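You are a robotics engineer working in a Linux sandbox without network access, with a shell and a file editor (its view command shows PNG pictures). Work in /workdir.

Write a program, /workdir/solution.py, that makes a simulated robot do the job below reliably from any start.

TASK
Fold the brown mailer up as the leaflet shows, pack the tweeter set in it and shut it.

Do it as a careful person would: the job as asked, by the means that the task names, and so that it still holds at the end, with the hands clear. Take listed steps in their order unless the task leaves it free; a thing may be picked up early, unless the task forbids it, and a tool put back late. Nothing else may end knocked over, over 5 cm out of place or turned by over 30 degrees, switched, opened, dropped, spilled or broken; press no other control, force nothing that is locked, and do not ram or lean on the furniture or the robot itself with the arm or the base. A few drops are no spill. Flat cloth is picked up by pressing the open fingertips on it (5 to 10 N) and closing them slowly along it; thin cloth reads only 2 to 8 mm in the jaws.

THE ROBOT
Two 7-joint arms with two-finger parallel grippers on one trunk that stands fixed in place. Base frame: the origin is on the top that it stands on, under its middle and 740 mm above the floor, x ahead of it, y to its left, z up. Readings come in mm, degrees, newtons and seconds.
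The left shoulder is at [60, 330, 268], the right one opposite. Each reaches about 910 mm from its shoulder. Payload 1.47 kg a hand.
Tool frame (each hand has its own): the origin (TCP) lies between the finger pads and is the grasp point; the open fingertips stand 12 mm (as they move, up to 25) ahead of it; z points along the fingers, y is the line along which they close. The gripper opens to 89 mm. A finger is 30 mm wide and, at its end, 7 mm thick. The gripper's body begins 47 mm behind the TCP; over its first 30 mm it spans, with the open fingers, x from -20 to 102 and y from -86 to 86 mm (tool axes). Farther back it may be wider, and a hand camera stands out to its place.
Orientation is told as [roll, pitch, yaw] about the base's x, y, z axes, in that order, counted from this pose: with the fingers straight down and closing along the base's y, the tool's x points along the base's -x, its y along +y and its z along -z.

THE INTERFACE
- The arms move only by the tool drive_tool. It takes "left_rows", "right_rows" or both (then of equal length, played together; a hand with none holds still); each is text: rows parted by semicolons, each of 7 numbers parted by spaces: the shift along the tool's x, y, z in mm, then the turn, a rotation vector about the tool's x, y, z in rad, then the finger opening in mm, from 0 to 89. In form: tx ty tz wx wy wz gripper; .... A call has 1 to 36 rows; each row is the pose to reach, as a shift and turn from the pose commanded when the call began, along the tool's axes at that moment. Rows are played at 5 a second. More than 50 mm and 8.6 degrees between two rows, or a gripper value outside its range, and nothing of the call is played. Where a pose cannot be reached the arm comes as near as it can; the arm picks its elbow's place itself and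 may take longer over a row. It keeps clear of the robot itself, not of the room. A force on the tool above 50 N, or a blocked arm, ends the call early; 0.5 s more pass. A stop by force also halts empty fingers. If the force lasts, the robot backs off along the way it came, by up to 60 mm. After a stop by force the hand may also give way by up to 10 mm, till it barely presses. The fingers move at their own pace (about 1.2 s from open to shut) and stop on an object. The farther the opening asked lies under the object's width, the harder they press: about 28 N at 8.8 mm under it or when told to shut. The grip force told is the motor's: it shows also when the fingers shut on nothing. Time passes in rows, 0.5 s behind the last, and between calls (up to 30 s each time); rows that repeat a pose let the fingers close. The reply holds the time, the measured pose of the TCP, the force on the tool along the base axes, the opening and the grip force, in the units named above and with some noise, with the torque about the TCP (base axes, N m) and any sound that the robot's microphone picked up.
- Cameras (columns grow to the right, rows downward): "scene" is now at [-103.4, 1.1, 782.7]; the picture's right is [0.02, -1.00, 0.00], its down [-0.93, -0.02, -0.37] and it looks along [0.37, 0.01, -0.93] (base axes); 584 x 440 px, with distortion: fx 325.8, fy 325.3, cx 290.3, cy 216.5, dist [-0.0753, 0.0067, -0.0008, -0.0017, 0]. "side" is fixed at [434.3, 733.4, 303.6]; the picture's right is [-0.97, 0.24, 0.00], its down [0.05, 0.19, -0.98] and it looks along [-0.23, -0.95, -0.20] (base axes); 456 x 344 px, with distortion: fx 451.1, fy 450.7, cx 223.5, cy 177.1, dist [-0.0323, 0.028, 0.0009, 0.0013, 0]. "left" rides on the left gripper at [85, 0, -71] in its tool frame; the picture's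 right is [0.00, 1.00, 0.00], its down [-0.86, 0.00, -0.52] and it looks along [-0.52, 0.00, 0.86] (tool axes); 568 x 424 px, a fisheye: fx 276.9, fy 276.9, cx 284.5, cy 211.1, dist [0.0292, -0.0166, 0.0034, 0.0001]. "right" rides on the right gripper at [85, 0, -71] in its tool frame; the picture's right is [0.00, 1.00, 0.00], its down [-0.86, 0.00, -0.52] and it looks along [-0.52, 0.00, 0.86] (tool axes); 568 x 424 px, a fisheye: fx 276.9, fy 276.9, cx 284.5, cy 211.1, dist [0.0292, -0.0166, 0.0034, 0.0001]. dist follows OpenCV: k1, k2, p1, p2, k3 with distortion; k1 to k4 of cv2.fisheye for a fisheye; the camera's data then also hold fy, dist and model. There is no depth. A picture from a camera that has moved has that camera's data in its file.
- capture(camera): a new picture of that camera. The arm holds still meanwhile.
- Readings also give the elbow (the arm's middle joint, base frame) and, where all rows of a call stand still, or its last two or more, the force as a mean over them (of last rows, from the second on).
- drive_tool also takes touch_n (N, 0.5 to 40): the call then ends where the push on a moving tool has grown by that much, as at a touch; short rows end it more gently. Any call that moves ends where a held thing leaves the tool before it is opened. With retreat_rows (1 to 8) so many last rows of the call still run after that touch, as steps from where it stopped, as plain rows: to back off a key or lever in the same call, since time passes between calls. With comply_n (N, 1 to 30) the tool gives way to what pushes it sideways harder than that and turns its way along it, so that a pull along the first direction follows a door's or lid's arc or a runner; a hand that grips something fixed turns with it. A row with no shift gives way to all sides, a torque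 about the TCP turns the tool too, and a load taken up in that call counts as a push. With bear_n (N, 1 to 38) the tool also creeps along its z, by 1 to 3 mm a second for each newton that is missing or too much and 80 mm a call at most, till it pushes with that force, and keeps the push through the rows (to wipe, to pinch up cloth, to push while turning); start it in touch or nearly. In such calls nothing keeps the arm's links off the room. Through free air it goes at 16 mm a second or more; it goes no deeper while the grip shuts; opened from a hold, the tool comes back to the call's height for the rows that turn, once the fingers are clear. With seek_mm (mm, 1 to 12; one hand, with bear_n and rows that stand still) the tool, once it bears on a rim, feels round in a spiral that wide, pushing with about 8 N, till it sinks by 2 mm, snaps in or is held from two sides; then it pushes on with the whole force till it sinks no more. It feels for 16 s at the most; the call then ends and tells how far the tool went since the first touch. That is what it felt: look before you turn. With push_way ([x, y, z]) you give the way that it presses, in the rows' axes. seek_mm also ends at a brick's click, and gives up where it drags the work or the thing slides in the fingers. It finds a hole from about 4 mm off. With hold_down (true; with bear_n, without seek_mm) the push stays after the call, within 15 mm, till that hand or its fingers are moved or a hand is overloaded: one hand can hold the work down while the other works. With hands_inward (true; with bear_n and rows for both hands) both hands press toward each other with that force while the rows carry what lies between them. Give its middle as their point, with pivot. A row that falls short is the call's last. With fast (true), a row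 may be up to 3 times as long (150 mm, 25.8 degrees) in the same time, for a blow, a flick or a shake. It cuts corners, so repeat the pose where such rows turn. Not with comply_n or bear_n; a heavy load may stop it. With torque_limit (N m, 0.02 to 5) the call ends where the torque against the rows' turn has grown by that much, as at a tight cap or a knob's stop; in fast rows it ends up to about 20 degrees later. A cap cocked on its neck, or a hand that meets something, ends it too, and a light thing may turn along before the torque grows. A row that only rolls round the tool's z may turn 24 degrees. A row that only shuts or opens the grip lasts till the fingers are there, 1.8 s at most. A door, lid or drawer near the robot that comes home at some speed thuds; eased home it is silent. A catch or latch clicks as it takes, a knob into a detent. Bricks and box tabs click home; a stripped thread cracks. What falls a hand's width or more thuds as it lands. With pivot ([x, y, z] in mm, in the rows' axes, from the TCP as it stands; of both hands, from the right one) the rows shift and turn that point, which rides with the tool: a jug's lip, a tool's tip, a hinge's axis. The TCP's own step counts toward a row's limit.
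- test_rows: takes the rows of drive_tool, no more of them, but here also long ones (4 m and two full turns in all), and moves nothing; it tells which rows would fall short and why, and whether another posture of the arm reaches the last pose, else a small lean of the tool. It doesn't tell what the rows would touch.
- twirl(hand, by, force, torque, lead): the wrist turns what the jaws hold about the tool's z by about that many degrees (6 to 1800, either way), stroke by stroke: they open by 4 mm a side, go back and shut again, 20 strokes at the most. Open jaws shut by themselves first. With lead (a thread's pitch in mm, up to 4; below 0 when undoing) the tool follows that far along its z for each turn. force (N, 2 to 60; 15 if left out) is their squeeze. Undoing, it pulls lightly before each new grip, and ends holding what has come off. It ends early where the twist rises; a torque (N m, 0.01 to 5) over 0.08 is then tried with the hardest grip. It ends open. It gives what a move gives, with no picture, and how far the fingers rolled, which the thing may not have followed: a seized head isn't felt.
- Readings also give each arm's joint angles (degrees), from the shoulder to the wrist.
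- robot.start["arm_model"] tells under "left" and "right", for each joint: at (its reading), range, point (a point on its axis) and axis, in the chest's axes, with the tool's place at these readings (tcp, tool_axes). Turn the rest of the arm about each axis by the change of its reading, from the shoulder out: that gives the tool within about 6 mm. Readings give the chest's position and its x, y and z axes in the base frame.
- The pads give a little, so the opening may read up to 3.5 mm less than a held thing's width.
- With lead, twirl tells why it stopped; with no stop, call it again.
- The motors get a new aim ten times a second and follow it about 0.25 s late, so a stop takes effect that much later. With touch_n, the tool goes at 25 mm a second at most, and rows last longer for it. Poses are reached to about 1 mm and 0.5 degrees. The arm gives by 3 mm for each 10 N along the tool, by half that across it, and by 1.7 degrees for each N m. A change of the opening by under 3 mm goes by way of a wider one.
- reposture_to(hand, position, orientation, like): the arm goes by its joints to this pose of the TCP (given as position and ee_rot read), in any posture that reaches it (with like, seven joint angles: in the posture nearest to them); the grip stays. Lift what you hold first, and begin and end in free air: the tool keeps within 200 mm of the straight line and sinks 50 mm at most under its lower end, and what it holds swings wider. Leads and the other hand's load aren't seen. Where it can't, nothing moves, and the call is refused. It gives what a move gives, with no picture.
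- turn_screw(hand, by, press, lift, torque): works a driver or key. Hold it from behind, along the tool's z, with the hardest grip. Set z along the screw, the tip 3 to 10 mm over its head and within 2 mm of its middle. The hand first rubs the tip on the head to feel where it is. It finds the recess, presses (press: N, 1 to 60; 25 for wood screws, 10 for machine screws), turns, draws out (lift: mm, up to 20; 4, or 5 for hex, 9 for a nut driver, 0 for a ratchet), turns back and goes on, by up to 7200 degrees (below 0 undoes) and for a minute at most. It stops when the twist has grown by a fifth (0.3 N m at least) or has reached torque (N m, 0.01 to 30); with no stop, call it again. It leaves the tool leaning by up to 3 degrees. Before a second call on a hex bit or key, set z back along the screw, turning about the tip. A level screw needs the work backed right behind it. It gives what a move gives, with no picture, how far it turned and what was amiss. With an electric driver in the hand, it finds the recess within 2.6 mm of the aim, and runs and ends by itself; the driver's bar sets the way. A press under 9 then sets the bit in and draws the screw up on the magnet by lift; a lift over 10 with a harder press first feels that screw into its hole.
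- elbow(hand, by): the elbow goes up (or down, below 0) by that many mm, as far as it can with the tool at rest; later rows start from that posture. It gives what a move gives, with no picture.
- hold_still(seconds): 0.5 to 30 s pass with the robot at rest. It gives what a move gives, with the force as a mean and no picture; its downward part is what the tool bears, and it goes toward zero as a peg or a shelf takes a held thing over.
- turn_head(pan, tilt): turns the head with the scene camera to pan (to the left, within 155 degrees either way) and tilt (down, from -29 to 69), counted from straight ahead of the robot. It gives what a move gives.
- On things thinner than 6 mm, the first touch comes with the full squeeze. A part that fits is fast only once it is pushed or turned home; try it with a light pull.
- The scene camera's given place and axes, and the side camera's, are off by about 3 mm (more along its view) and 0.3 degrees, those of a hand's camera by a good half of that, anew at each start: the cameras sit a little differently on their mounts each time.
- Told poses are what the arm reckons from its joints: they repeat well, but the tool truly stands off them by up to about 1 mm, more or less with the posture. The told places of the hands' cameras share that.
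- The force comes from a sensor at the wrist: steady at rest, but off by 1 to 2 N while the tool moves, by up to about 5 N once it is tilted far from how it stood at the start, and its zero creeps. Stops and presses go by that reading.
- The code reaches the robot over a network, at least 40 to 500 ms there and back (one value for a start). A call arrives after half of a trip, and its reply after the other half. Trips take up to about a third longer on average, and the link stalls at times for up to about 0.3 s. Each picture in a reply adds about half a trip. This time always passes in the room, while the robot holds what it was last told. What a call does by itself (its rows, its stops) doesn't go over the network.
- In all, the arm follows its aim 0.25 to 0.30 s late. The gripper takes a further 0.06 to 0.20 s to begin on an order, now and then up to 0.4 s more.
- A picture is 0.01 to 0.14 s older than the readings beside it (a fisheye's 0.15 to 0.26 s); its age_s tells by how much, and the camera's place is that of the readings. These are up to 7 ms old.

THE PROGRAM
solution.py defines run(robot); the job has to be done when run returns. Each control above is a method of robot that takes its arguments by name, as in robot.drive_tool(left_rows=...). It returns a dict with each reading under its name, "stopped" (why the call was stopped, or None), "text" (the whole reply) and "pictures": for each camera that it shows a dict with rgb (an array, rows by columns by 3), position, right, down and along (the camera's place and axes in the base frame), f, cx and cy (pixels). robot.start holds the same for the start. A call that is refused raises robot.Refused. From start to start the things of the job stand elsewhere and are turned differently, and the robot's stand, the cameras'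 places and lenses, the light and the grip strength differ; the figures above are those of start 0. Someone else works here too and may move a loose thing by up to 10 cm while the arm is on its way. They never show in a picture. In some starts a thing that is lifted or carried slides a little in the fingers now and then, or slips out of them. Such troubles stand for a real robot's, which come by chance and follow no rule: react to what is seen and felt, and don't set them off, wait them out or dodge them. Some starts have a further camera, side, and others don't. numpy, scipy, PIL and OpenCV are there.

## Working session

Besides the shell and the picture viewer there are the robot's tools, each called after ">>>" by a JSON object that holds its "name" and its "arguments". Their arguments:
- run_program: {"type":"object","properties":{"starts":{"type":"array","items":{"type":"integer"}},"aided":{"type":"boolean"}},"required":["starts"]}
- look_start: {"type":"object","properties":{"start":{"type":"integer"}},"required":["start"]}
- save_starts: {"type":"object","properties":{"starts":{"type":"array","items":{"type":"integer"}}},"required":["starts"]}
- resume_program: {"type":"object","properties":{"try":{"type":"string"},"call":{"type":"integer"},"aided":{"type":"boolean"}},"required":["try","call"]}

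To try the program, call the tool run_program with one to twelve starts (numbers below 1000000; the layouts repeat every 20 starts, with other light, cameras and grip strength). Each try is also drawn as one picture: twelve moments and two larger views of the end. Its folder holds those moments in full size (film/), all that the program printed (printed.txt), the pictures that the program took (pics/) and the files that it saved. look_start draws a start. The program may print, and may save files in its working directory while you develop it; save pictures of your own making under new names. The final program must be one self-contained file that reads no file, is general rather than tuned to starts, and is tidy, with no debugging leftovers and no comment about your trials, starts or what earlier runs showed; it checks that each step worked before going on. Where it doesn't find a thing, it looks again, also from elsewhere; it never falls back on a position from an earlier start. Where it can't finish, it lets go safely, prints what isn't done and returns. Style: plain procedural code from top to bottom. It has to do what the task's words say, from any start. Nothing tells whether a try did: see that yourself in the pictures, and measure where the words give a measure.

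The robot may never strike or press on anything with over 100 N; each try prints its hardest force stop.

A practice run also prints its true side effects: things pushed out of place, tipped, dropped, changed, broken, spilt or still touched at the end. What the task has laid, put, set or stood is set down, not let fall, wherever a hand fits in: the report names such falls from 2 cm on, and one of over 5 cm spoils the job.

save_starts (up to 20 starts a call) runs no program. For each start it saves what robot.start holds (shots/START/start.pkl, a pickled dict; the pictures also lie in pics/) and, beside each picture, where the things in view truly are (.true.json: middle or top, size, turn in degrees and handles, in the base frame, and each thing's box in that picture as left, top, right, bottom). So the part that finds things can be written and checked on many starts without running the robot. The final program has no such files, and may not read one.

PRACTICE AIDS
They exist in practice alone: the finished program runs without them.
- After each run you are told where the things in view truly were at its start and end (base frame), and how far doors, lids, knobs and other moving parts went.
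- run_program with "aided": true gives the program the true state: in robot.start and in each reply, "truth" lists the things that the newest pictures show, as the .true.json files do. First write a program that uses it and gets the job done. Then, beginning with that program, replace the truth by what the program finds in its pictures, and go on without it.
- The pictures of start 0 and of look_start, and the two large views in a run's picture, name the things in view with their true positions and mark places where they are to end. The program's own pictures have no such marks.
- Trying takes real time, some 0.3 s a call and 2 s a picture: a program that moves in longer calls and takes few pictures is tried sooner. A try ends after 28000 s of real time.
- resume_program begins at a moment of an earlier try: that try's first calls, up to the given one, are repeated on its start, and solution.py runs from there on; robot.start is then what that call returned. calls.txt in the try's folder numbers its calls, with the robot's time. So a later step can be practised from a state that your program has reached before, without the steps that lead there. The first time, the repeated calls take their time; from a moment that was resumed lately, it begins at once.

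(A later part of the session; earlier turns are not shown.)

```bash
cd /workdir; cat dev/p2.py
```

```text
# ---------------------------------------------------------------- seeing

def project(view, points, model=MODEL):
    """Pixels of base frame points in a hand's fisheye picture."""
    mount = np.array([model["mount", view["hand"], index] for index in range(6)])
    turn = cv2.Rodrigues(np.radians(mount[3:]))[0] @ np.array([view["right"], view["down"], view["along"]])
    x, y, z = np.moveaxis((points - np.asarray(view["position"])) @ turn.T + mount[:3], -1, 0)
    radius = np.hypot(x, y) + 1e-9
    angle = np.minimum(np.arctan2(radius, z), 1.6)
    scale = angle * np.polyval([*view["dist"][3::-1], 1], angle ** 2) / radius
    return np.stack([x * scale * view["f"] + view["cx"], y * scale * view["fy"] + view["cy"]], -1)


def sample(image, pixels):
    pixels = pixels.astype(np.float32)
    return cv2.remap(image, pixels[..., 0], pixels[..., 1], cv2.INTER_LINEAR)


def read_view(picture, hand, other_pose):
    """Sort a picture's pixels into card, table and other background; the hands count as none of them."""
    rgb = cv2.GaussianBlur(picture["rgb"].astype(np.float32), (0, 0), 0.8)
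    rows, columns = rgb.shape[:2]
    gripper_white = rgb[-14:, 2 * columns // 5:3 * columns // 5].mean((0, 1))
    rgb *= gripper_white.mean() / gripper_white
    total = rgb.sum(2)
    view = dict(picture, hand=hand, red=rgb[..., 0].copy(), brown=(rgb[..., 0] - rgb[..., 2]) / (total + 30))
    unhidden = np.ones((rows, columns), np.uint8)
    unhidden[-55:] = 0
    for x, y, z, radius in np.vstack([SHUT_HAND[2:], [[0, 0, -100, 55], [0, 0, -260, 60]]]):
        centre = other_pose[0] + other_pose[1] @ [x, y, z]
        distance = np.linalg.norm(centre - view["position"])
        cv2.circle(unhidden, [int(v) for v in project(view, centre)], int(1.2 * view["f"] * radius / distance), 0, -1)
    card = view["brown"] > 0.06
    table = (rgb[..., 1] - rgb[..., 0]) / (total + 30) > 0.04
    light = (total > 0.9 * np.median(total[table | card])) & (unhidden > 0) & ~card
    view["table"] = table.astype(np.float32)
    view["known"] = (unhidden & (total > 15)).astype(np.float32)
    view["behind"] = (table | light).astype(np.float32)
    view["vote"] = card - view["behind"]
    return view


def capture(hand):
    return read_view(BOT["robot"].capture(camera=hand)["pictures"][hand], hand, measured(OTHER[hand]))


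def rim(model):
    """Points on the panels' rims on both faces of the card, and points a little further along the rims."""
    frames = panel_frames(model)
    points = np.concatenate([np.array([points + 1.5 * UP, points - 1.5 * UP, points + 1.5 * UP + ways])
                             @ frames[name][0].T + frames[name][1] for name, (points, ways) in RIMS.items()], axis=1)
    return points @ rot("z", model["yaw"]).T + [model["x"], model["y"], 0]


def silhouette(view, pixels):
    mask = np.zeros(view["vote"].shape, np.uint8)
    for face in np.round(pixels[:2] * 16).astype(np.int32):
        for outline in np.split(face, RIM_ENDS):
            cv2.fillPoly(mask, [outline], 1, shift=4)
    return mask


def overlap(views, model):
    points = rim(model)[:2]
    return sum(view["vote"][silhouette(view, project(view, points, model)) > 0].sum() for view in views)


def search(views, spread):
    """Move the model step by step to where its silhouette covers the most card and the least background."""
    start = dict(MODEL)

    def merit(model):
        return overlap(views, model) - 40 * sum(((model[key] - start[key]) / size) ** 2 for key, size in spread.items())

    best = merit(MODEL)
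    for share in (1, 0.5, 1, 0.25, 0.5, 0.12):
        for key, size in spread.items():
            for step in (size * share, -size * share):
                while abs(step) > 0.7 and (trial := merit({**MODEL, key: MODEL[key] + step})) > best:
                    MODEL[key] += step
                    best = trial
    return best


def edge_marks(view, reach):
    """For the rim points on the silhouette: (face, index, outward normal, the card's edge nearby), and their count."""
    pixels = project(view, rim(MODEL))
    mask = cv2.morphologyEx(silhouette(view, pixels), cv2.MORPH_CLOSE, np.ones((3, 3))).astype(np.float32)
    normal = (pixels[2] - pixels[0])[:, ::-1] * [1, -1]
    normal /= np.linalg.norm(normal, axis=1, keepdims=True) + 1e-9

    def across(image, origin, distances):
        return sample(image, origin[:, None] + normal[:, None] * np.asarray(distances)[:, None])

    sides = across(mask, (pixels[0] + pixels[1]) / 2, [-3, 3])
    normal[sides[:, 1] > sides[:, 0]] *= -1
    face = (((pixels[1] - pixels[0]) * normal).sum(1) > 0).astype(int)
    index = np.arange(len(face))
    origin = pixels[face, index]
    inside, near, far = across(mask, origin, [-2, 1.8, 4.5]).T
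    in_sight = np.abs(across(view["vote"], origin, [-3, 3])).min(1) > 0.5
    outermost = (inside > 0.5) & (near < 0.5) & (far < 0.5) & in_sight
    offsets = np.arange(-reach, reach + 0.1, 0.25)
    drop = across(view["brown"], origin, offsets - 1) - across(view["brown"], origin, offsets + 1)
    drop *= (across(view["vote"], origin, offsets - 2) > 0.5) & (across(view["behind"], origin, offsets + 2) > 0.5)
    offset = offsets[np.argmax(drop * (1 - 0.2 * np.abs(offsets) / reach), axis=1)]
    found = outermost & (drop.max(1) > 0.03)
    return (face[found], index[found], normal[found], (origin + normal * offset[:, None])[found]), outermost.sum()


def refine(views, spread, start):
    """Fit the model to the card's edges. Tells the share of the silhouette in sight that then lies on an edge."""
    keys, sizes = list(spread), np.array(list(spread.values()), float)
    for reach in (7, 5, 3, 3):
        marks, counts = zip(*(edge_marks(view, reach) for view in views))

        def misses(model):
            points = rim(model)
            return np.concatenate([((project(view, points[face, index], model) - edge) * normal).sum(1)
                                   for view, (face, index, normal, edge) in zip(views, marks)])

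        miss = misses(MODEL)
        slopes = np.column_stack([(misses({**MODEL, key: MODEL[key] + 0.05}) - miss) / 0.05 for key in keys])
        astray = np.array([MODEL[key] - start[key] for key in keys])
        step = np.zeros(len(keys))
        for _ in range(5):
            weighted = slopes.T / (1 + ((miss + slopes @ step) / (reach / 4)) ** 2)
            step = -np.linalg.solve(weighted @ slopes + np.diag(4 / sizes ** 2), weighted @ miss + 4 * astray / sizes ** 2)
        for key, change in zip(keys, step):
            MODEL[key] += change
    return (np.abs(miss + slopes @ step) < 1.5).sum() / max(sum(counts), 60)


def table_grid(step, height=0):
    """Points above the table, with x along the columns and y along the rows."""
    return np.stack(np.meshgrid(np.arange(-200, 600, step), np.arange(-560, 560, step), [height]), -1)[:, :, 0]


def find_blank(views):
    """Search the whole table for the flat blank."""
    grid = table_grid(5)
    votes = np.pad(sum(sample(view["vote"], project(view, grid)) for view in views).clip(-1, 1), 56)
    best = (-np.inf,)
    for yaw in range(-180, 180, 4):
        shape = np.zeros((113, 113), np.float32)
        for *_, outline in PANELS.values():
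            cv2.fillPoly(shape, [np.round(outline @ rot("z", yaw)[:2, :2].T / 5 + 56).astype(np.int32)], 1)
        _, score, _, (column, row) = cv2.minMaxLoc(cv2.matchTemplate(votes, shape, cv2.TM_CCORR))
        best = max(best, (score, *grid[row, column, :2], yaw))
    MODEL.update(zip(PLACE, map(float, best[1:])))
    return refine(views, {"x": 10, "y": 10, "yaw": 4}, dict(MODEL))


def fit(views, outcome):
    """Bring the model up to date. outcome gives the angles expected of the hinges that were worked."""
    before = dict(MODEL)
    loose = {"x": 8, "y": 8, "yaw": 3, **dict.fromkeys(outcome, 12)}
    options = []
    for share in (1, 0.6, 0.25, 0) if outcome else (0,):
        start = {**before, **{name: before[name] + (angle - before[name]) * share for name, angle in outcome.items()}}
        MODEL.update(start)
        options.append((search(views, loose) + 150 * share, start, dict(MODEL)))
    _, start, best = max(options, key=lambda option: option[0])
    MODEL.update(best)
    spread = {**{name: 4 for name in HINGES if abs(MODEL[name]) > 1}, **loose}
    if refine(views, spread, start) > 0.6:
        return True
    MODEL.update(start)
    spread = {**{key: 3 * size for key, size in spread.items()}, "x": 40, "y": 40, "yaw": 12}
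    search(views, spread)
    return refine(views, spread, start) > 0.45


def look(outcome=None):
    """Look at the mailer from the hands' rests; a hand that holds it stays where it is."""
    if holder := BOT["holder"]:
        hand = OTHER[holder]
        rest(hand)
        before = dict(MODEL)
        if fit([capture(hand)], outcome or {}):
            return
        MODEL.update(before)
    withdraw()
    fit([capture(hand) for hand in HANDS], outcome or {})
    if holder:
        raise Mishap("the mailer couldn't be made out beside the hand that held it")


def note_table(views):
    """Map what stands on the table, apart from the robot's own posts."""
    grid = table_grid(10)
    for view in views:
        pixels = project(view, grid)
        ROOM["table"] |= sample(view["table"], pixels) > 0.5
        ROOM["free"] |= ROOM["table"] | (sample(view["vote"], pixels) > 0.5)
        ROOM["seen"] |= sample(view["known"], pixels) > 0.5
    table = grid[cv2.erode(ROOM["table"].astype(np.uint8), np.ones((3, 3))) > 0]
    ROOM["far edge"] = table[:, 0].max() + 10
    taken = (grid >= table.min(0)).all(2) & (grid <= table.max(0)).all(2) & ROOM["seen"] & ~ROOM["free"]
    for x, y, radius, _ in POSTS:
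        taken &= np.hypot(grid[..., 0] - x, grid[..., 1] - y) > radius + 25
    ROOM["taken"] = cv2.morphologyEx(taken.astype(np.uint8), cv2.MORPH_OPEN, np.ones((3, 3))) > 0


def map_at(name, x, y):
    rows, columns = ROOM[name].shape
    return ROOM[name][np.clip(np.round(y / 10 + 56).astype(int), 0, rows - 1),
                      np.clip(np.round(x / 10 + 20).astype(int), 0, columns - 1)]


def match_tweeter(views, centre, size, step, yaws, height):
    """The best match of the tweeter set's face (white, with two black discs) as (score, x, y, yaw)."""
    x, y = np.meshgrid(np.arange(-72, 72.1, step), np.arange(-33, 33.1, step))
    face = np.where((np.abs(x) < 67.5) & (np.abs(y) < 28.5), 1, 0.35) * (np.hypot(np.abs(x) - 33, y) > 24.5)
    best = (-1.0, 0, 0, 0)
    for yaw in yaws:
        ticks = np.arange(-size - 72, size + 72, step)
        grid = np.stack(np.meshgrid(ticks, ticks, [height]), -1)[:, :, 0] @ rot("z", yaw).T + [*centre, 0]
        for view in views:
            scores = cv2.matchTemplate(np.sqrt(sample(view["red"], project(view, grid)) + 5),
                                       face.astype(np.float32), cv2.TM_CCOEFF_NORMED)
            _, score, _, (column, row) = cv2.minMaxLoc(scores)
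            spot = grid[row, column] + rot("z", yaw) @ [72, 33, 0]
            best = max(best, (score, spot[0], spot[1], yaw))
    return best


def find_tweeter(views, centre=(160, 0), size=460, height=30):
    """The tweeter set's place (x, y, yaw) within size of a centre, or None."""
    _, x, y, yaw = match_tweeter(views, centre, size, 3, range(-90, 90, 8), height)
    score, x, y, yaw = match_tweeter(views, (x, y), 10, 1, range(yaw - 7, yaw + 8), height)
    return np.array([x, y, yaw]) if score > 0.65 else None
```

```bash
cd /workdir; cat dev/p3.py
```

```text
# ---------------------------------------------------------------- setting the things out

def lookout(hand):
    """The pose from which a hand's camera sees its own half of the table."""
    return np.array([300.0, 240 * SIDE[hand], 300]), upright((1, 0), (12, 0)), 89


def survey():
    """Find the blank and the tweeter set, and map the table; further views follow where one is missing."""
    for hand in freest_first():
        reposture(hand, lookout(hand))
    drive({hand: [lookout(hand)] * 2 for hand in HANDS})
    views = [capture(hand) for hand in HANDS]
    withdraw()
    for y, camera in ((0, None), (130, (0.5, -1)), (300, (-0.6, 1))):
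        for hand in HANDS if camera else ():
            travel(hand, (np.array([320.0, y * SIDE[hand], 300]), upright((camera[0], camera[1] * SIDE[hand])), 89))
        views += [capture(hand) for hand in HANDS]
        ROOM["tweeter"] = find_tweeter(views)
        if ROOM["tweeter"] is not None and find_blank(views) > 0.5:
            note_table(views)
            withdraw()
            return
    raise Unfinished("finding the mailer and the tweeter set")


def elbow_room(hand, pose, frames, balls):
    """How much room a hand has, in a pose that rides in each of many frames; below 0 it doesn't fit."""
    position, tool, _ = pose
    centres = position + np.vstack([balls[:, :3], [0, 0, -247], [100, 0, -247]]) @ tool.T
    x, y = in_frames(centres, frames)
    wrist, camera = x[..., -2] + 1j * y[..., -2], x[..., -1] + 1j * y[..., -1]
    out = wrist - complex(60, 330 * SIDE[hand])
    room = np.minimum(np.abs(out) - 215, 160 - np.abs(np.angle((camera - wrist) / out, deg=True)))
    for post_x, post_y, radius, height in POSTS:
        low = np.flatnonzero(centres[:-2, 2] - balls[:, 3] < height)
        gaps = np.hypot(x[..., low] - post_x, y[..., low] - post_y) - balls[low, 3]
        room = np.minimum(room, gaps.min(-1, initial=999) - radius - 8)
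    return room


def tweeter_grasp(hand, start, routes):
    """The most comfortable hold that takes the tweeter set from start along one of the routes: (point, tool, route)."""
    options = []
    for route, camera, lean, offset in itertools.product(routes, (1, -1), (0, 12, -12, 24, -24, 34, -34), (0, 20, -20)):
        point, tool = np.array([offset, 0, 9 + 15 * abs(sin(lean))]), upright((camera, 0), (lean, 0))
        room = elbow_room(hand, at(point, tool, 57, frame=(0, 0, 0)), np.array([start, *route]), OPEN_HAND).min()
        options.append((min(room, 10) * 3 - abs(lean) / 3 - abs(offset) / 2 - abs(wrap(route[-1][2] - start[2])) / 60,
                        point, tool, route))
    return max(options, key=lambda option: option[0])[1:]


def holding_pose(point, tool, frame, height, opening=35):
    return at(point + height * UP, tool, 57, frame=frame)[:2] + (opening,)


def spot_tweeter(hand, height=30):
    """Look for the tweeter set under a hand."""
    last = ROOM["tweeter"]
    seen = find_tweeter([capture(hand)], last[:2], 130, height)
    if seen is None:
        raise Mishap("the tweeter set is out of sight")
    seen[2] = last[2] + wrap(2 * (seen[2] - last[2])) / 2
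    ROOM["tweeter"] = seen
    return np.linalg.norm(seen - last)


def take_tweeter(hand, routes):
    """Grip the tweeter set after a last look from just above it, and lift it a little. Gives (point, tool, route)."""
    for _ in range(4):
        point, tool, route = tweeter_grasp(hand, ROOM["tweeter"], routes)
        hover = holding_pose(point, tool, ROOM["tweeter"], 75, 82)
        travel(hand, hover, TRAVEL_Z if np.linalg.norm(hover[0] - aim(hand)[0]) > 130 else hover[0][2])
        if spot_tweeter(hand) < 10:
            break
    if go(hand, *[holding_pose(point, tool, ROOM["tweeter"], height, 82) for height in (55, 0)], mm=5, touch_n=6):
        raise Mishap("the fingers came down on the tweeter set")
    grip(hand, 35)
    shift(hand, 10 * UP, mm=5, loaded=True)
    if not carrying(hand):
        raise Mishap("the fingers missed the tweeter set")
    return point, tool, route


def set_down(hand, point, tool, frame, opening):
    """Lower the held tweeter set till it stands, and let go. Tells whether it got down."""
    ROOM["tweeter"] = np.array(frame)
    floor = holding_pose(point, tool, frame, -4)
    go(hand, floor, mm=4, touch_n=4, loaded=True)
    if aim(hand)[0][2] > floor[0][2] + 24:
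        return False
    grip(hand, opening)
    shift(hand, 75 * UP, mm=20)
    return True


def parking_place(hand):
    """A place for the tweeter set on a hand's side, clear of the work and of other things."""
    outline = np.array(list(itertools.product(range(-50, 51, 25), (-25, 0, 25))))
    places = np.array([(x, y * SIDE[hand], 0.0) for y in (345, 375, 405) for x in (240, 225, 210)])
    x, y = in_frames(outline, places)
    beside_tweeter = np.hypot(x - ROOM["tweeter"][0], y - ROOM["tweeter"][1]) < 110
    return places[np.argmax((map_at("table", x, y) | beside_tweeter & (x < ROOM["far edge"])).mean(1))]


def park_tweeter():
    """Move the tweeter set out of the way, just above the table."""
    hand = ROOM["packer"]
    spot = parking_place(hand)
    point, tool, (goal,) = take_tweeter(hand, [[spot], [spot + [0, 0, 180]]])
    go(hand, *flight(hand, aim(hand), holding_pose(point, tool, goal, 10)), mm=20, deg=6, loaded=True)
    set_down(hand, point, tool, goal, 85)
    spot_tweeter(hand)


def tweeter_parked():
    x, y, yaw = ROOM["tweeter"]
    return y * SIDE[ROOM["packer"]] - 68 * abs(sin(yaw)) > 322 and 190 < x < 270


def check_tweeter():
    """Find the tweeter set again, near its last place or else anywhere."""
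    withdraw()
    views = []
    for _ in range(2):
        views += [capture(hand) for hand in HANDS]
        for centre, size in ((ROOM["tweeter"][:2], 130), ((160, 0), 460)):
            seen = find_tweeter(views, centre, size)
            if seen is not None:
                ROOM["tweeter"] = seen
                withdraw()
                return
        for hand in HANDS:
            travel(hand, lookout(hand))
    raise Unfinished("finding the tweeter set again")


def drag_pose(hand, point, height=0):
    """The shut fingers leaning forward, with their lowest corner on a point (x + iy) of the table."""
    tool = upright((0.5, 0.87 * SIDE[hand]), (22, 0))
    return at([point.real, point.imag, height], tool, 0, [*-np.sign(tool[2, :2]) * [15, 7], 0], (0, 0, 0))


def drag_paths(points, frames):
    """The ways of fingers that set out from points (x + iy) and drag the blank through frames, and whether
    they stay on it. It follows them for about half of their way, as it slips under them and on the table alike."""
    def on_blank(point, frame):
        local = (point - complex(*frame[:2])) / np.exp(1j * np.radians(frame[2]))
        x, y = np.abs(local.real), local.imag
        return (x < 74) & (np.abs(y - 78) < 172) | (x < 132) & (np.abs(y) < 78) | (x < 190) & (np.abs(y) < 36)

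    path, stays = [points], on_blank(points, frames[0])
    for a, b in zip(frames, frames[1:]):
        ridden = complex(*b[:2]) + (path[-1] - complex(*a[:2])) * np.exp(1j * np.radians(b[2] - a[2]))
        path.append(path[-1] + (ridden - path[-1]) / 0.55)
        for share in (0.75, 1.2):
            stays &= on_blank(path[-1], frames[0] + (b - frames[0]) * share)
    return np.array(path), stays


def plan_drag():
    """The two fingers' ways for the drag that takes the blank nearest to its station without sweeping into things."""
    grid = table_grid(10)
    crowded = cv2.dilate(ROOM["taken"].astype(np.uint8), np.ones((15, 15))) > 0
    for hand in HANDS:
        ROOM[hand] = (elbow_room(hand, drag_pose(hand, 0j), grid, SHUT_HAND) > 15) & ~crowded \
            & (grid[..., 0] > 60) & (grid[..., 0] < ROOM["far edge"] - 15)
    start, outline = place(), np.vstack([points[::3] for points, _ in RIMS.values()])
    ends = np.array([start + (FLAT_STATION - start) * [u, u, v] + [dx, dy, 0] for u in (1, 0.6, 0.3, 0)
                     for v in (1, 0.75, 0.5, 0.35, 0.2, 0) for dx in (0, 40, -40) for dy in (0, 50, -50)])
    frames = start + (ends - start)[:, None] * np.linspace(0, 1.15, 8)[:, None]
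    x, y = in_frames(outline, frames)
    swept = (map_at("taken", x, y) | (np.hypot(x - ROOM["tweeter"][0], y - ROOM["tweeter"][1]) < 45)).sum(2)
    overhang = in_frames(np.array([[0, 55]]), ends)[0][:, 0] - max(ROOM["far edge"] - 70, FLAT_STATION[0] + 1)
    cost = np.linalg.norm((ends - FLAT_STATION) * [1, 1, 3], axis=1) + 15 * (swept.max(1) - swept[:, 0]) + 5 * overhang.clip(0)
    points = (grid[::2, ::2, 0] + 1j * grid[::2, ::2, 1])[(ROOM["left"] | ROOM["right"])[::2, ::2]]
    for end in ends[np.argsort(cost)]:
        if np.linalg.norm((end - start) * [1, 1, 3]) < 10:
            continue
        paths, stays = drag_paths(points, np.linspace(start, end, 29))
        left, right = (paths[:, stays & map_at(hand, paths.real, paths.imag).all(0)] for hand in HANDS)
        apart = left[::7, :, None] - right[::7, None]
        room = np.minimum(apart.imag.min(0) - 85, np.abs(apart[0]) - 160)
        if room.size and room.max() > 0:
            a, b = np.unravel_index((np.minimum(room, 50) - np.abs(apart[0]) / 100).argmax(), room.shape)
            return {"left": left[:, a], "right": right[:, b]}
    raise Unfinished("reaching the blank with both hands")


def slide_blank():
    """Press on the flat blank with both hands and drag it toward its station."""
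    paths, rows = plan_drag(), {}
    for hand in HANDS:
        travel(hand, drag_pose(hand, paths[hand][0], 14), 190)
        go(hand, drag_pose(hand, paths[hand][0], -2), mm=2, touch_n=2)
    for hand in HANDS:
        position, tool, _ = aim(hand)
        ways = np.pad(paths[hand] - paths[hand][0], (5, 1), "edge")
        rows[hand + "_rows"] = rows_text(hand, [(position + [way.real, way.imag, 0], tool, 0) for way in ways])
    BOT["reading"] = BOT["robot"].drive_tool(**rows, bear_n=9)
    for hand in HANDS:
        set_aim(hand, *measured(hand))
    drive({hand: [moved(aim(hand), 25 * UP)] for hand in HANDS}, mm=8)
    check_blank()


def check_blank():
    withdraw()
    views = [capture(hand) for hand in HANDS]
    if find_blank(views) < 0.5:
        survey()
    note_table(views)
    return views


def work_distance():
    x, y, _ = np.moveaxis(table_grid(10), -1, 0)
    ahead = x[ROOM["taken"] & (x > 300) & (np.abs(y) < 200)].min(initial=999)
    return np.clip(min(ROOM["far edge"] - 60, ahead - 150), 230, 270)


def calibrate():
    """Work out how the hand cameras sit on their mounts, from views of the flat blank from several sides."""
    for _ in range(3):
        views = check_blank()
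        for hand in HANDS:
            for x, y, camera in ((275, 30 * SIDE[hand] - 40, (1, 0)), (215, 40 * SIDE[hand] - 40, (-1, 0))):
                travel(hand, (np.array([x, y, 280.0]), upright(camera), 89))
                views.append(capture(hand))
            rest(hand)
        start = {**MODEL, **{key: 0.0 for key in MODEL if key[0] == "mount"}}
        spread = {key: 2.5 if key[2] < 3 else 0.25 for key in MODEL if key[0] == "mount"}
        if refine(views, {**spread, "x": 10, "y": 10, "yaw": 4}, start) > 0.8:
            return
        MODEL.update(start)
```

```bash
cd /workdir; cat dev/p4.py; cat dev/p9.py
```

```text
# ---------------------------------------------------------------- holding and moving the mailer

def worker(s):
    """The hand that works on a side of the mailer at the side stations."""
    return "right" if s > 0 else "left"


def side_station(s):
    """The place for work on a side: lid away from the robot, and as far out as the table and what is on it allow."""
    return np.array([ROOM["work x"], 50.0 * s, -90.0])


def hold_down(hand, point, tool, newtons, opening=0):
    """Press a panel on the table, without pushing it sideways, and look where that left the mailer."""
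    withdraw()
    come_in(hand, at([*point, 14], tool, opening), 45 * UP)
    zero = force(hand)
    if not go(hand, at([*point, -3], tool, opening), mm=2, touch_n=3):
        raise Mishap("there was nothing under the fingers")
    for share in (0.35, 0.7, 1, 1, 1, 1):
        x, y, z = force(hand) - zero
        if z > 0.85 * newtons and np.hypot(x, y) < 1.5:
            break
        bear(hand, share * newtons, (0.5 * x, 0.5 * y, 0))
    look()
    if np.linalg.norm(fingertips(hand)[:2] - point) > 12 or (force(hand) - zero)[2] < 0.6 * newtons:
        raise Mishap("the hold on the mailer failed")


def hold_base(s):
    """Bring a side of the mailer within reach of its worker, and press the base down with the other hand."""
    hand = OTHER[worker(s)]
    if BOT["holder"] != hand or not stands_at(side_station(s), 22, 9):
        bring_to(side_station(s))
        hold_down(hand, (-58 * s, -11), upright((-s, 0), (-10 * s, 0)), 28, 32)


def pinch(hand):
    grip(hand, 0)
    if not 1.5 < width(hand) < 6:
        raise Mishap("the %s hand's fingers missed the card" % hand)


def front_pose(hand, opening, frame=None):
    s = -SIDE[hand]
    return pinch_at(on_panel("front", 45 * s, -85), upright((s, 0), (8 * s, 0)), opening, frame)


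def pinch_front(hand):
    withdraw()
    come_in(hand, front_pose(hand, 34), 42 * UP)
    pinch(hand)


def hold_front(hand):
    """Keep the box still by its front wall."""
    if BOT["holder"] != hand or width(hand) > 6:
        pinch_front(hand)
        bear(hand, 8)
        look()


def bring_to(station):
    """Slide the mailer to a station by its front wall, with the hand that can follow it farthest."""
    def steps_in_reach(hand):
        return np.argmin(np.append(elbow_room(hand, front_pose(hand, 0, (0, 0, 0)), frames, SHUT_HAND), 0) > 0)

    for _ in range(3):
        if stands_at(station):
            return
        frames = np.linspace(place(), station, 10)
        hand = max(("right", "left"), key=steps_in_reach)
        frames = frames[:max(2, steps_in_reach(hand))]
        pinch_front(hand)
        try:
            go(hand, *[moved(front_pose(hand, 0, frame), 0.5 * UP) for frame in frames], mm=15, deg=4, loaded=True)
        finally:
            MODEL.update(zip(PLACE, min(frames, key=lambda frame: np.linalg.norm(
                front_pose(hand, 0, frame)[0] - aim(hand)[0]))))
        withdraw()


# ---------------------------------------------------------------- the front and back walls

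def touch_table(hand, edge, way, tool):
    """Set the fingers' narrow side down just off an edge, a hair above the table. Gives the force at rest."""
    outside = edge - 8 * way
    come_in(hand, side_at(outside + 7 * UP, tool, way[:2]), 20 * UP)
    zero = force(hand)
    go(hand, side_at(outside - 1.5 * UP, tool, way[:2]), mm=1, touch_n=2)
    position, tool, _ = aim(hand)
    if fingertips(hand)[2] > 2.3 + np.abs(tool[2, :2]) @ [15, 7]:
        raise Mishap("the fingers came down on the card")
    shift(hand, 0.3 * UP)
    return zero


def press_edge(hand, way, newtons, zero):
    """Go ahead till the fingers push on an edge with about this force."""
    shift(hand, 15 * way, mm=1, touch_n=3)
    for _ in range(6):
        push = (zero - force(hand)) @ way
        if push > 0.85 * newtons:
            return
        go(hand, *[moved(aim(hand), way * min(5, (newtons - push) / 2.8))] * 2)
    raise Mishap("the fingers found no edge to push on")


def fold_edge(hand, hinge, edge, way, length, tools, top, dwell):
    """Fold a flat panel over to top degrees by its free edge, which friction alone lifts off the table."""
    edge, way = np.array([*edge, 0.0]), np.array([*way, 0.0])
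    crease = edge + length * way + 1.5 * UP

    def push(angle):
        if angle < 90:
            ahead, height = np.interp(angle, [20, 60], [3, 0.5]) - length * cos(angle), length * sin(angle) - 10
        else:
            ahead, height = 0.5 * sin(angle) - (length - 10) * cos(angle), (length - 10) * sin(angle) - 1.5 * cos(angle)
        return side_at(crease + ahead * way + height * UP, blend(*tools, np.interp(angle, [50, 100], [0, 1])), way[:2])

    if MODEL[hinge] < 15:
        zero = touch_table(hand, edge, way, tools[0])
        low = aim(hand)
        press_edge(hand, way, 18, zero)
        go(hand, *[moved(aim(hand), length * ((1 - cos(a)) * way + sin(a) * UP)) for a in (8, 16, 24, 30)])
        go(hand, moved(low, 15 * UP), low)
        press_edge(hand, way, 9, zero)
    else:
        come_in(hand, moved(push(max(MODEL[hinge], 20)), -12 * way), 25 * UP)
    go(hand, *[push(a) for a in (20, 26, 33, 40, *range(50, top, 10), top, top) if a > MODEL[hinge]])
    if dwell:
        wait(dwell)
    back = top / 2 - 15
    go(hand, *[push(a) for a in np.arange(top, back, -12)], push(back), moved(push(back), 10 * (UP - way)))


def fold_front():
    hold_down("left", (42, 40), upright((1, 0), (0, 25)), 30)
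    tools = upright((0, -1), (10, 0)), upright((0, -1), (15, -10))
    fold_edge("right", "front", (42, -109.7), (0, 1), 53.2, tools, 158, 9)
    withdraw()


def raise_flap():
    """Stand the tuck flap up, as a handle for the lid."""
    bring_to(FLAT_STATION)
    hold_down("right", (10, 150), upright((1, 0), (14, -22)), 30)
    tools = upright((0, 1), (12, 0)), upright((0, 1), (15, 5))
    fold_edge("left", "flap", (10, 265), (0, -1), 45.8, tools, 120, 0)
    withdraw()


def raise_back():
    """Swing the lid over by the tuck flap, so that the back wall stays about two thirds up."""
    def pose(angle, slope, opening=0, depth=20):
        radius = np.interp(angle, [90, 114], [162.7, 161])
        along = np.array([0, cos(slope), sin(slope)])
        point = np.array([-35, 56.5 + radius * cos(angle), 1.5 + radius * sin(angle)]) + depth * along
        return pinch_at(point, axes(-along - [0.25, 0, 0], [1, 0, 0]), opening)

    def swing(angles):
        go("left", *[pose(a, np.interp(a, [100, 150], [85, 105])) for a in angles if a > start])

    bring_to(FLAT_STATION)
    x = np.clip(ROOM["far edge"] - 18 - MODEL["x"], 45, 78)
    hold_down("right", (x, -15), upright((0, -1), (58 - 0.3 * x, -5)), 25)
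    start = MODEL["back"] + 0.67 * MODEL["lid"]
    come_in("left", pose(start, 85, 72), (10, 5, 45))
    pinch("left")
    try:
        swing(range(5, 106, 5))
        BOT["holder"] = None
        shift("right", 25 * UP, mm=10)
        go("right", *[moved(aim("right"), way) for way in ((110, -90, 110), (150, -200, 130))])
        swing(range(110, 151, 4))
    finally:
        _, y, z = fingertips("left")
        top = np.degrees(np.arctan2(z - 21, y - 56.5))
        if top > 82:
            go("left", *[pose(a, np.interp(a, [100, 150], [85, 105])) for a in (*np.arange(top, 82, -6), 82)])
    grip("left", 40)
    go("left", pose(82, 85, 40, 90))
    withdraw()


def press_back(s):
    """Lay the lid forward and press the back wall far over, so that it springs back to upright."""
    hand, tool = OTHER[worker(s)], upright((-s, 0), (-8 * s, 5))

    def lead(y, z):
        return at([30 * s, y + 7, z + 1], tool)

    def behind(angle, distance):
        wall, lid = min(distance, 53), max(distance - 53, 0)
        return lead(56.5 + wall * cos(angle) + lid * cos(angle + 5) + 1.5 * sin(angle),
                    1.5 + wall * sin(angle) + lid * sin(angle + 5) - 1.5 * cos(angle))

    bring_to(side_station(s))
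    hold_down(worker(s), (170 * s, 0), upright((s, 0), (10 * s, 0)), 25, 70)
    _, y, z = on_panel("flap", 0, 265)
    come_in(hand, lead(y + 14, z - 35), 45 * UP)
    go(hand, behind(85, 165), *[behind(*spot) for spot in (
        (95, 148), (110, 145), (118, 125), (125, 100), (130, 70), (134, 52), (138, 46), (145, 44), (152, 42),
        (160, 41), (160, 41))], mm=12)
    wait(9)
    go(hand, *[behind(*spot) for spot in ((150, 43), (136, 48), (125, 100), (110, 145), (95, 148), (80, 148))],
       lead(100, 160), lead(100, 245), mm=15)
    withdraw()


# ---------------------------------------------------------------- the ears and the side walls

def ear_pose(s, end, angle, back=0):
    """The shut fingers behind an ear of the back wall (end 1) or of the front wall (end -1), under the lid's wing."""
    if end > 0:
        radius = np.interp(angle, [30, 90], [46, 36])
        tool = upright((-s * np.interp(angle, [30, 90], [0, 0.35]), -1),
                       (s * np.interp(angle, [30, 60, 160], [36, 31, 33]), np.interp(angle, [30, 70, 130], [8, 0, -10])))
    else:
        radius, back = 35, back + np.interp(angle, [30, 90], [4, 0])
        tool = upright((0, -1), (s * np.interp(angle, [60, 150], [0, 10]), np.interp(angle, [0, 90], [8, 3])))
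    along = np.array([s * cos(angle), -end * sin(angle), 0])
    inward = np.array([-s * sin(angle), -end * cos(angle), 0])
    thickness = np.abs(inward @ tool[:, :2]) @ [15, 7]
    return at([95 * s, 58.5 * end, 13] + along * radius - inward * (1.5 + back + thickness), tool)


def fold_ear(s, end):
    hand, start, top = worker(s), *((-18, 156) if end > 0 else (-38, 150))
    hold_base(s)
    come_in(hand, ear_pose(s, end, start, 10), (25 * s, 15, 45) if end > 0 else (0, -5, 45))
    go(hand, *[ear_pose(s, end, a) for a in (start, *range(0, 136, 15), top)])
    wait(8)
    pushing = force(hand)
    go(hand, *[ear_pose(s, end, a) for a in (135, 120, 105, 90, 75)])
    go(hand, at([140 * s, 0, 75], upright((0, -1), (15 * s, 0))) if end > 0 else moved(aim(hand), (5 * s, 0, 60)))
    if np.linalg.norm((pushing - force(hand))[:2]) < 0.9:
        raise Mishap("the fingers felt no ear")


def right_walls(s):
    """Push the front and back walls upright, so that their ears lie in the side wall's fold."""
    hand, front, back = worker(s), upright((0, -1), (5 * s, 5)), upright((0, -1), (10 * s, 0))
    travel(hand, side_at([60 * s, -88, 35], front, (0, 1)))
    go(hand, *[side_at([60 * s, y, z], front, (0, 1)) for y, z in ((-58, 35), (-58, 35), (-80, 35))], mm=10)
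    behind = on_panel("flap", 0, 265)[1] + 30
    go(hand, side_at([60 * s, -80, 100], front, (0, 1)), *[side_at([x * s, y, z], back, (0, -1)) for x, y, z in (
        (160, -40, 215), (160, behind, 215), (60, behind, 160))])
    go(hand, *[side_at([60 * s, y, 160], back, (0, -1)) for y in (46, 46, behind)], mm=15)
    go(hand, *[side_at([160 * s, y, 215], back, (0, -1)) for y in (behind, 0)])


def lift_side(s):
    """Lift the three side panels by their free edge and lay the inner wall over the ears."""
    hand, way = worker(s), np.array([-s, 0, 0.0])

    def lift(start, angles, newtons):
        origin, more = aim(hand), 0
        for angle in angles:
            length = 110 - more - np.interp(angle - start, [0, 14], [0, 1.8])
            go(hand, moved(origin, way * (110 * cos(start) - length * cos(angle))
                           + UP * (length * sin(angle) - 110 * sin(start))), mm=4)
            push = (force(hand) - zero) @ (UP * sin(angle) - way * cos(angle))
            more += np.clip((newtons - push) / 4, -1, 1)

    def lead(x, z, turn=1):
        tool = upright((-s * cos(90 * turn), -sin(90 * turn)), (0, 8 * (1 - turn)))
        return at([s * (x + np.abs(tool[0, :2]) @ [15, 7]), -12 * turn, z], tool)

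    zero = touch_table(hand, np.array([208.5 * s, 0, 0]), way, upright((-s, 0), (0, 8)))
    low = aim(hand)
    press_edge(hand, way, 11, zero)
    lift(0, (5, 11, 17, 24), 10)
    go(hand, moved(low, 30 * UP), moved(low, 0.3 * UP))
    press_edge(hand, way, 3.5, zero)
    lift(6, (12, 20, 32, 48, 66), 2.5)
    go(hand, *[lead(*spot) for spot in (
        (128, 88, 0.33), (114, 88, 0.67), (100, 86), (85, 84), (72, 76), (64, 66), (62, 60))], mm=12)
    go(hand, *[straddle(s, 69, 69 + gap, 60, gap / 3) for gap in range(5, 51, 5)], straddle(s, 75, 112, 60, 16))


def straddle(s, inner, outer, height, lean=0):
    """The fingers astride a side wall, with their pads at two distances from the mailer's middle."""
    opening = (outer - inner) / cos(lean)
    return at([s * (inner + outer) / 2, -12, height - opening / 2 * sin(lean)], upright((0, -1), (lean * s, 0)), opening)


def roll_side(s):
    """Roll a side wall over the ears and squeeze it till its tabs click into the base."""
    hand = worker(s)
    hold_base(s)
    rolling = [(82, 106, 58, 16), (85, 103, 55, 16), (85, 103, 51, 16), (85, 103, 44, 13), (82, 103, 34, 8),
               (76, 104, 22, 0), (72, 106, 10, 0)]
    if MODEL["outer", s] < 25:
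        right_walls(s)
        look()
        lift_side(s)
    elif MODEL["outer", s] < 75:
        come_in(hand, straddle(s, 105, 155, 80, 35), 30 * UP)
        go(hand, straddle(s, 56, 106, 76, 35), straddle(s, 64, 106, 60, 16), mm=5)
    else:
        rolling = rolling[-1:]
        come_in(hand, straddle(s, 60, 112, 20), 50 * UP)
    for spots in (rolling, [(78, 106, 13), (84, 106, 16), (88, 106, 19), (92, 106, 22), (96, 106, 25)],
                  [(95, 99, 26)], [(95, 99, 20)], [(95, 99, 16)]):
        go(hand, *[straddle(s, *spot) for spot in spots + spots[-1:]], mm=3)
        ROOM["latched", s] = clicked()
        if clicked() or force(hand)[2] > 30:
            break
    grip(hand, 30)
    shift(hand, 60 * UP, mm=20)


# ---------------------------------------------------------------- the lid, and what goes under it

def wing_pose(s, x, y, opening, z=120):
    """The hand leaning out beside the lid, with the lower corner of its rear finger's pad at (x, y) from the lid."""
    return at([s * (x + 15 * cos(55)), 57.5 + y + opening / 2, z - 15 * sin(55)], upright((s, 0), (s * 55, 0)), opening)


def fold_wing(s):
    """Push a wing forward, then squeeze it against the lid so that it springs back to square."""
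    hand = worker(s)
    hold_front(OTHER[hand])
    tilt = on_panel("lid", 0, 165)[1] - 57.5
    forward = [wing_pose(s, 87 + r * cos(a) + 1.5 * sin(a),
                         7 + 1.5 * cos(a) - r * sin(a) - np.interp(a, [0, 20, 60, 90], [0, 7, 5, 0]), 0,
                         np.interp(a, [30, 90], [110, 120]))
               for a, r in ((-20, 38), (0, 38), (15, 38), (30, 38), (45, 37), (60, 35), (75, 33), (90, 31))]
    squeeze = [wing_pose(s, *spot) for spot in ((89, -24, 48), (78, -20, 38), (68, -15, 28), (62, -5, 10))]
    come_in(hand, moved(forward[0], (0, max(tilt, 0), 0)), (35 * s, 8, 0))
    go(hand, *forward, *[wing_pose(s, 89, -24, opening) for opening in range(6, 48, 6)], *squeeze, squeeze[-1], mm=6)
    wait(5)
    go(hand, *squeeze[-2::-1], wing_pose(s, 150, -24, 48, 125), mm=10)


def along_lid(lid, flap, distance, hinge):
    """A point on the tuck flap, and the flap's direction. lid counts forward from upright; hinge is the lid's y."""
    along = np.array([0, -sin(lid + flap), cos(lid + flap)])
    return np.array([0, hinge - 110 * sin(lid), 54.3 + 110 * cos(lid)]) + distance * along, along


def fold_tuck(s):
    """Fold the tuck flap forward, and the lid back out of the way."""
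    hand = worker(s)

    def pose(lid, flap, opening=0, distance=26):
        point, along = along_lid(lid, flap, distance, 57.5)
        return pinch_at(point + [45 * s, 0, 0], axes(-along, [-s, 0, 0]), opening)

    hold_front(OTHER[hand])
    lid, flap = MODEL["back"] + MODEL["lid"] - 90, MODEL["flap"]
    come_in(hand, pose(lid, flap, 56), 35 * along_lid(lid, flap, 0, 0)[1])
    pinch(hand)
    go(hand, *[pose(*spot) for spot in ((-10, 10), (-20, 20), (-30, 32), (-40, 44), (-48, 56), (-55, 68), (-60, 80),
                                        (-60, 92), (-60, 115)) if spot[1] > flap], mm=15, deg=6)
    wait(6)
    go(hand, *[pose(*spot) for spot in ((-52, 92), (-44, 80), (-34, 68), (-25, 60))], mm=15, deg=6)
    grip(hand, 44)
    go(hand, pose(-25, 60, 44, 86))
    withdraw()


def pack_tweeter(s):
    """Carry the tweeter set low to the box's side, lift it over the wall and set it on the base."""
    hand = worker(s)
    bring_to(side_station(s))
    withdraw()
    routes = [[np.array([*(place()[:2] + world_way([x * s, y, 0])[:2]), MODEL["yaw"] + turn])
               for x, y in ((190, -25), (0, -25), (0, -2))] for turn in (0, 180)]
    point, tool, (beside, over, goal) = take_tweeter(hand, routes)
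    ROOM["tweeter"] = beside
    go(hand, *flight(hand, aim(hand), holding_pose(point, tool, beside, 10)), mm=20, deg=6, loaded=True)
    way = [holding_pose(point, tool, frame, height) for frame, height in ((beside, 72), (over, 72), (goal, 66))]
    go(hand, *way, mm=25, loaded=True)
    if not set_down(hand, point, tool, goal, 68):
        go(hand, *way[::-1], mm=25, loaded=True)
        set_down(hand, point, tool, beside, 85)
        raise Mishap("the tweeter set caught on its way into the box")
    shift(hand, (0, -25, 45))
    spot_tweeter(hand, 33)


def tweeter_packed():
    x, y, _ = local_point([*ROOM["tweeter"][:2], 0])
    skew = abs(sin(ROOM["tweeter"][2] - MODEL["yaw"]))
    return abs(x) < 22 and -13 + 60 * skew < y < 27 - 60 * skew


def flap_pose(s, lid, flap, up=0):
    """The fingers' narrow side on the outside of the tuck flap."""
    tool = upright((0, -1), (10 * s, np.interp(lid + flap, [100, 130, 185], [0, -8, -16])))
    distance, beyond = (46, 22) if lid + flap < 90 else (np.interp(lid, [0, 45, 72], [24, 32, 25]), 0)
    point, along = along_lid(lid, flap, distance, np.interp(lid, [10, 50], [62, 60]))
    return side_at(point + 1.5 * np.array([0, along[2], -along[1]]) + [5 * s, beyond, up], tool, (0, 1))


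def lid_pose(s, lid, distance, clear=0):
    """The fingers' narrow side on the outside of the lid."""
    point = [5 * s, 60 - distance * sin(lid), 54.3 + distance * cos(lid)] + (1.5 + clear) * np.array([0, cos(lid), sin(lid)])
    return side_at(point, upright((0, 1), (10 * s, np.interp(lid, [10, 50, 85], [20, 14, 0]))), (0, -1))


def shut_lid(s):
    """One hand keeps the tuck flap bent and leads it in behind the front wall, while the other lowers the lid."""
    pusher, guide = worker(s), worker(-s)
    bring_to(side_station(s))
    withdraw()
    lid = MODEL["back"] + MODEL["lid"] - 90
    travel(guide, flap_pose(-s, lid, MODEL["flap"], 20))
    go(guide, *[flap_pose(-s, *spot) for spot in ((lid, MODEL["flap"]), (-32, 75), (-36, 90), (-38, 102), (-28, 102),
                                                  (-18, 102), (-8, 102), (2, 102), (8, 102))], mm=8)
    travel(pusher, lid_pose(s, 8, 78, 25))
    go(pusher, lid_pose(s, 8, 78))
    spots = ((14, 102), (20, 103), (28, 104), (36, 106), (44, 109), (52, 114), (58, 117), (64, 118), (68, 118), (72, 118))
    for part in (spots[:6], spots[6:]):
        if drive({guide: [flap_pose(-s, *spot) for spot in part],
                  pusher: [lid_pose(s, lid + np.interp(lid, [20, 50], [0, 3]), np.interp(lid, [8, 20, 48, 72], [78, 70, 38, 40]))
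                           for lid, _ in part]}, mm=4, touch_n=16):
            raise Mishap("the lid caught on its way down")
    go(pusher, lid_pose(s, 82, 40), mm=3)
    shift(guide, (0, -15, 10), mm=8)
    shift(guide, (-150 * s, 0, 100))
    go(pusher, *[lid_pose(s, lid, 40) for lid in (88, 94, 97)], mm=2)
    wait(8)
    shift(pusher, 30 * UP, mm=3)
    withdraw()


# ---------------------------------------------------------------- the job

def step(what, action, done, outcome=None, check=look, tries=3):
    """Do a step till a look at its result shows it done. outcome: the angles that it should leave the hinges at."""
    for _ in range(tries):
        if done():
            return
        try:
            action()
            if outcome:
                look(outcome)
        except (Mishap, BOT["robot"].Refused) as trouble:
            print("%s: %s; trying again" % (what, trouble))
            for _ in range(3):
                with contextlib.suppress(Mishap, BOT["robot"].Refused):
                    withdraw()
                    check(*[outcome] if outcome else [])
                    break
    if not done():
        raise Unfinished(what)


def begin(robot):
    BOT.update(robot=robot, reading=robot.start, holder=None)
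    BOT["aim"] = {hand: (*measured(hand), min(89, max(0, width(hand)))) for hand in HANDS}
    MODEL.update({key: 0.0 for key in PLACE + HINGES})
    MODEL.update({("mount", hand, index): 0.0 for hand in HANDS for index in range(6)})
    ROOM.update({name: np.zeros(table_grid(10).shape[:2], bool) for name in ("table", "free", "seen")})


def set_out():
    survey()
    ROOM["packer"] = "left" if ROOM["tweeter"][1] > MODEL["y"] else "right"
    step("moving the tweeter set aside", park_tweeter, tweeter_parked, check=check_tweeter, tries=4)
    check_blank()
    step("bringing the blank within reach", slide_blank, lambda: stands_at(FLAT_STATION), check=check_blank, tries=12)
    calibrate()
    ROOM["work x"] = work_distance()


def fold_up(last):
    """The leaflet's steps in their order. last is the side that is rolled last."""
    step("folding the front wall up", fold_front, lambda: MODEL["front"] > 78,
         {"front": 87, ("front ear", 1): -28, ("front ear", -1): -28})
    step("raising the tuck flap", raise_flap, lambda: MODEL["flap"] > 45, {"flap": 61})
    step("raising the back wall", raise_back, lambda: MODEL["back"] > 55, {"back": 66, "lid": 4, "flap": 2})
    step("setting the back wall upright", lambda: press_back(last), lambda: MODEL["back"] > 80,
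         {"back": 88, "lid": 3, "flap": 5, ("back ear", 1): -14, ("back ear", -1): -14})
    for s, (ear, end) in itertools.product((last, -last), (("back ear", 1), ("front ear", -1))):
        step("folding a %s in" % ear, lambda: fold_ear(s, end), lambda: MODEL[ear, s] > 65, {(ear, s): 85})
    for s in (-last, last):
        step("rolling a side wall", lambda: roll_side(s), lambda: ROOM.get(("latched", s)) and MODEL["outer", s] > 80,
             {("outer", s): 89.5, ("top", s): 80.5, ("inner", s): 98.5, ("back ear", s): 90, ("front ear", s): 90})
    for s in (last, -last):
        step("folding a wing in", lambda: fold_wing(s), lambda: MODEL["wing", s] > 80, {("wing", s): 95})
    step("folding the tuck flap", lambda: fold_tuck(-last), lambda: MODEL["flap"] > 45, {"flap": 59, "lid": -22, "back": 83})


def run(robot):
    begin(robot)
    try:
        set_out()
        side = -SIDE[ROOM["packer"]]
        fold_up(side)
        step("packing the tweeter set", lambda: pack_tweeter(side), tweeter_packed, check=check_tweeter, tries=4)
        step("shutting the lid", lambda: shut_lid(side), lambda: MODEL["back"] + MODEL["lid"] > 172,
             {"lid": 93, "back": 87, "flap": 86})
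        print("The tweeter set is packed and the mailer is shut.")
    except (Unfinished, Mishap, robot.Refused) as trouble:
        print("Not done: %s, and what follows it." % trouble)
        with contextlib.suppress(Mishap, robot.Refused):
            withdraw()
```

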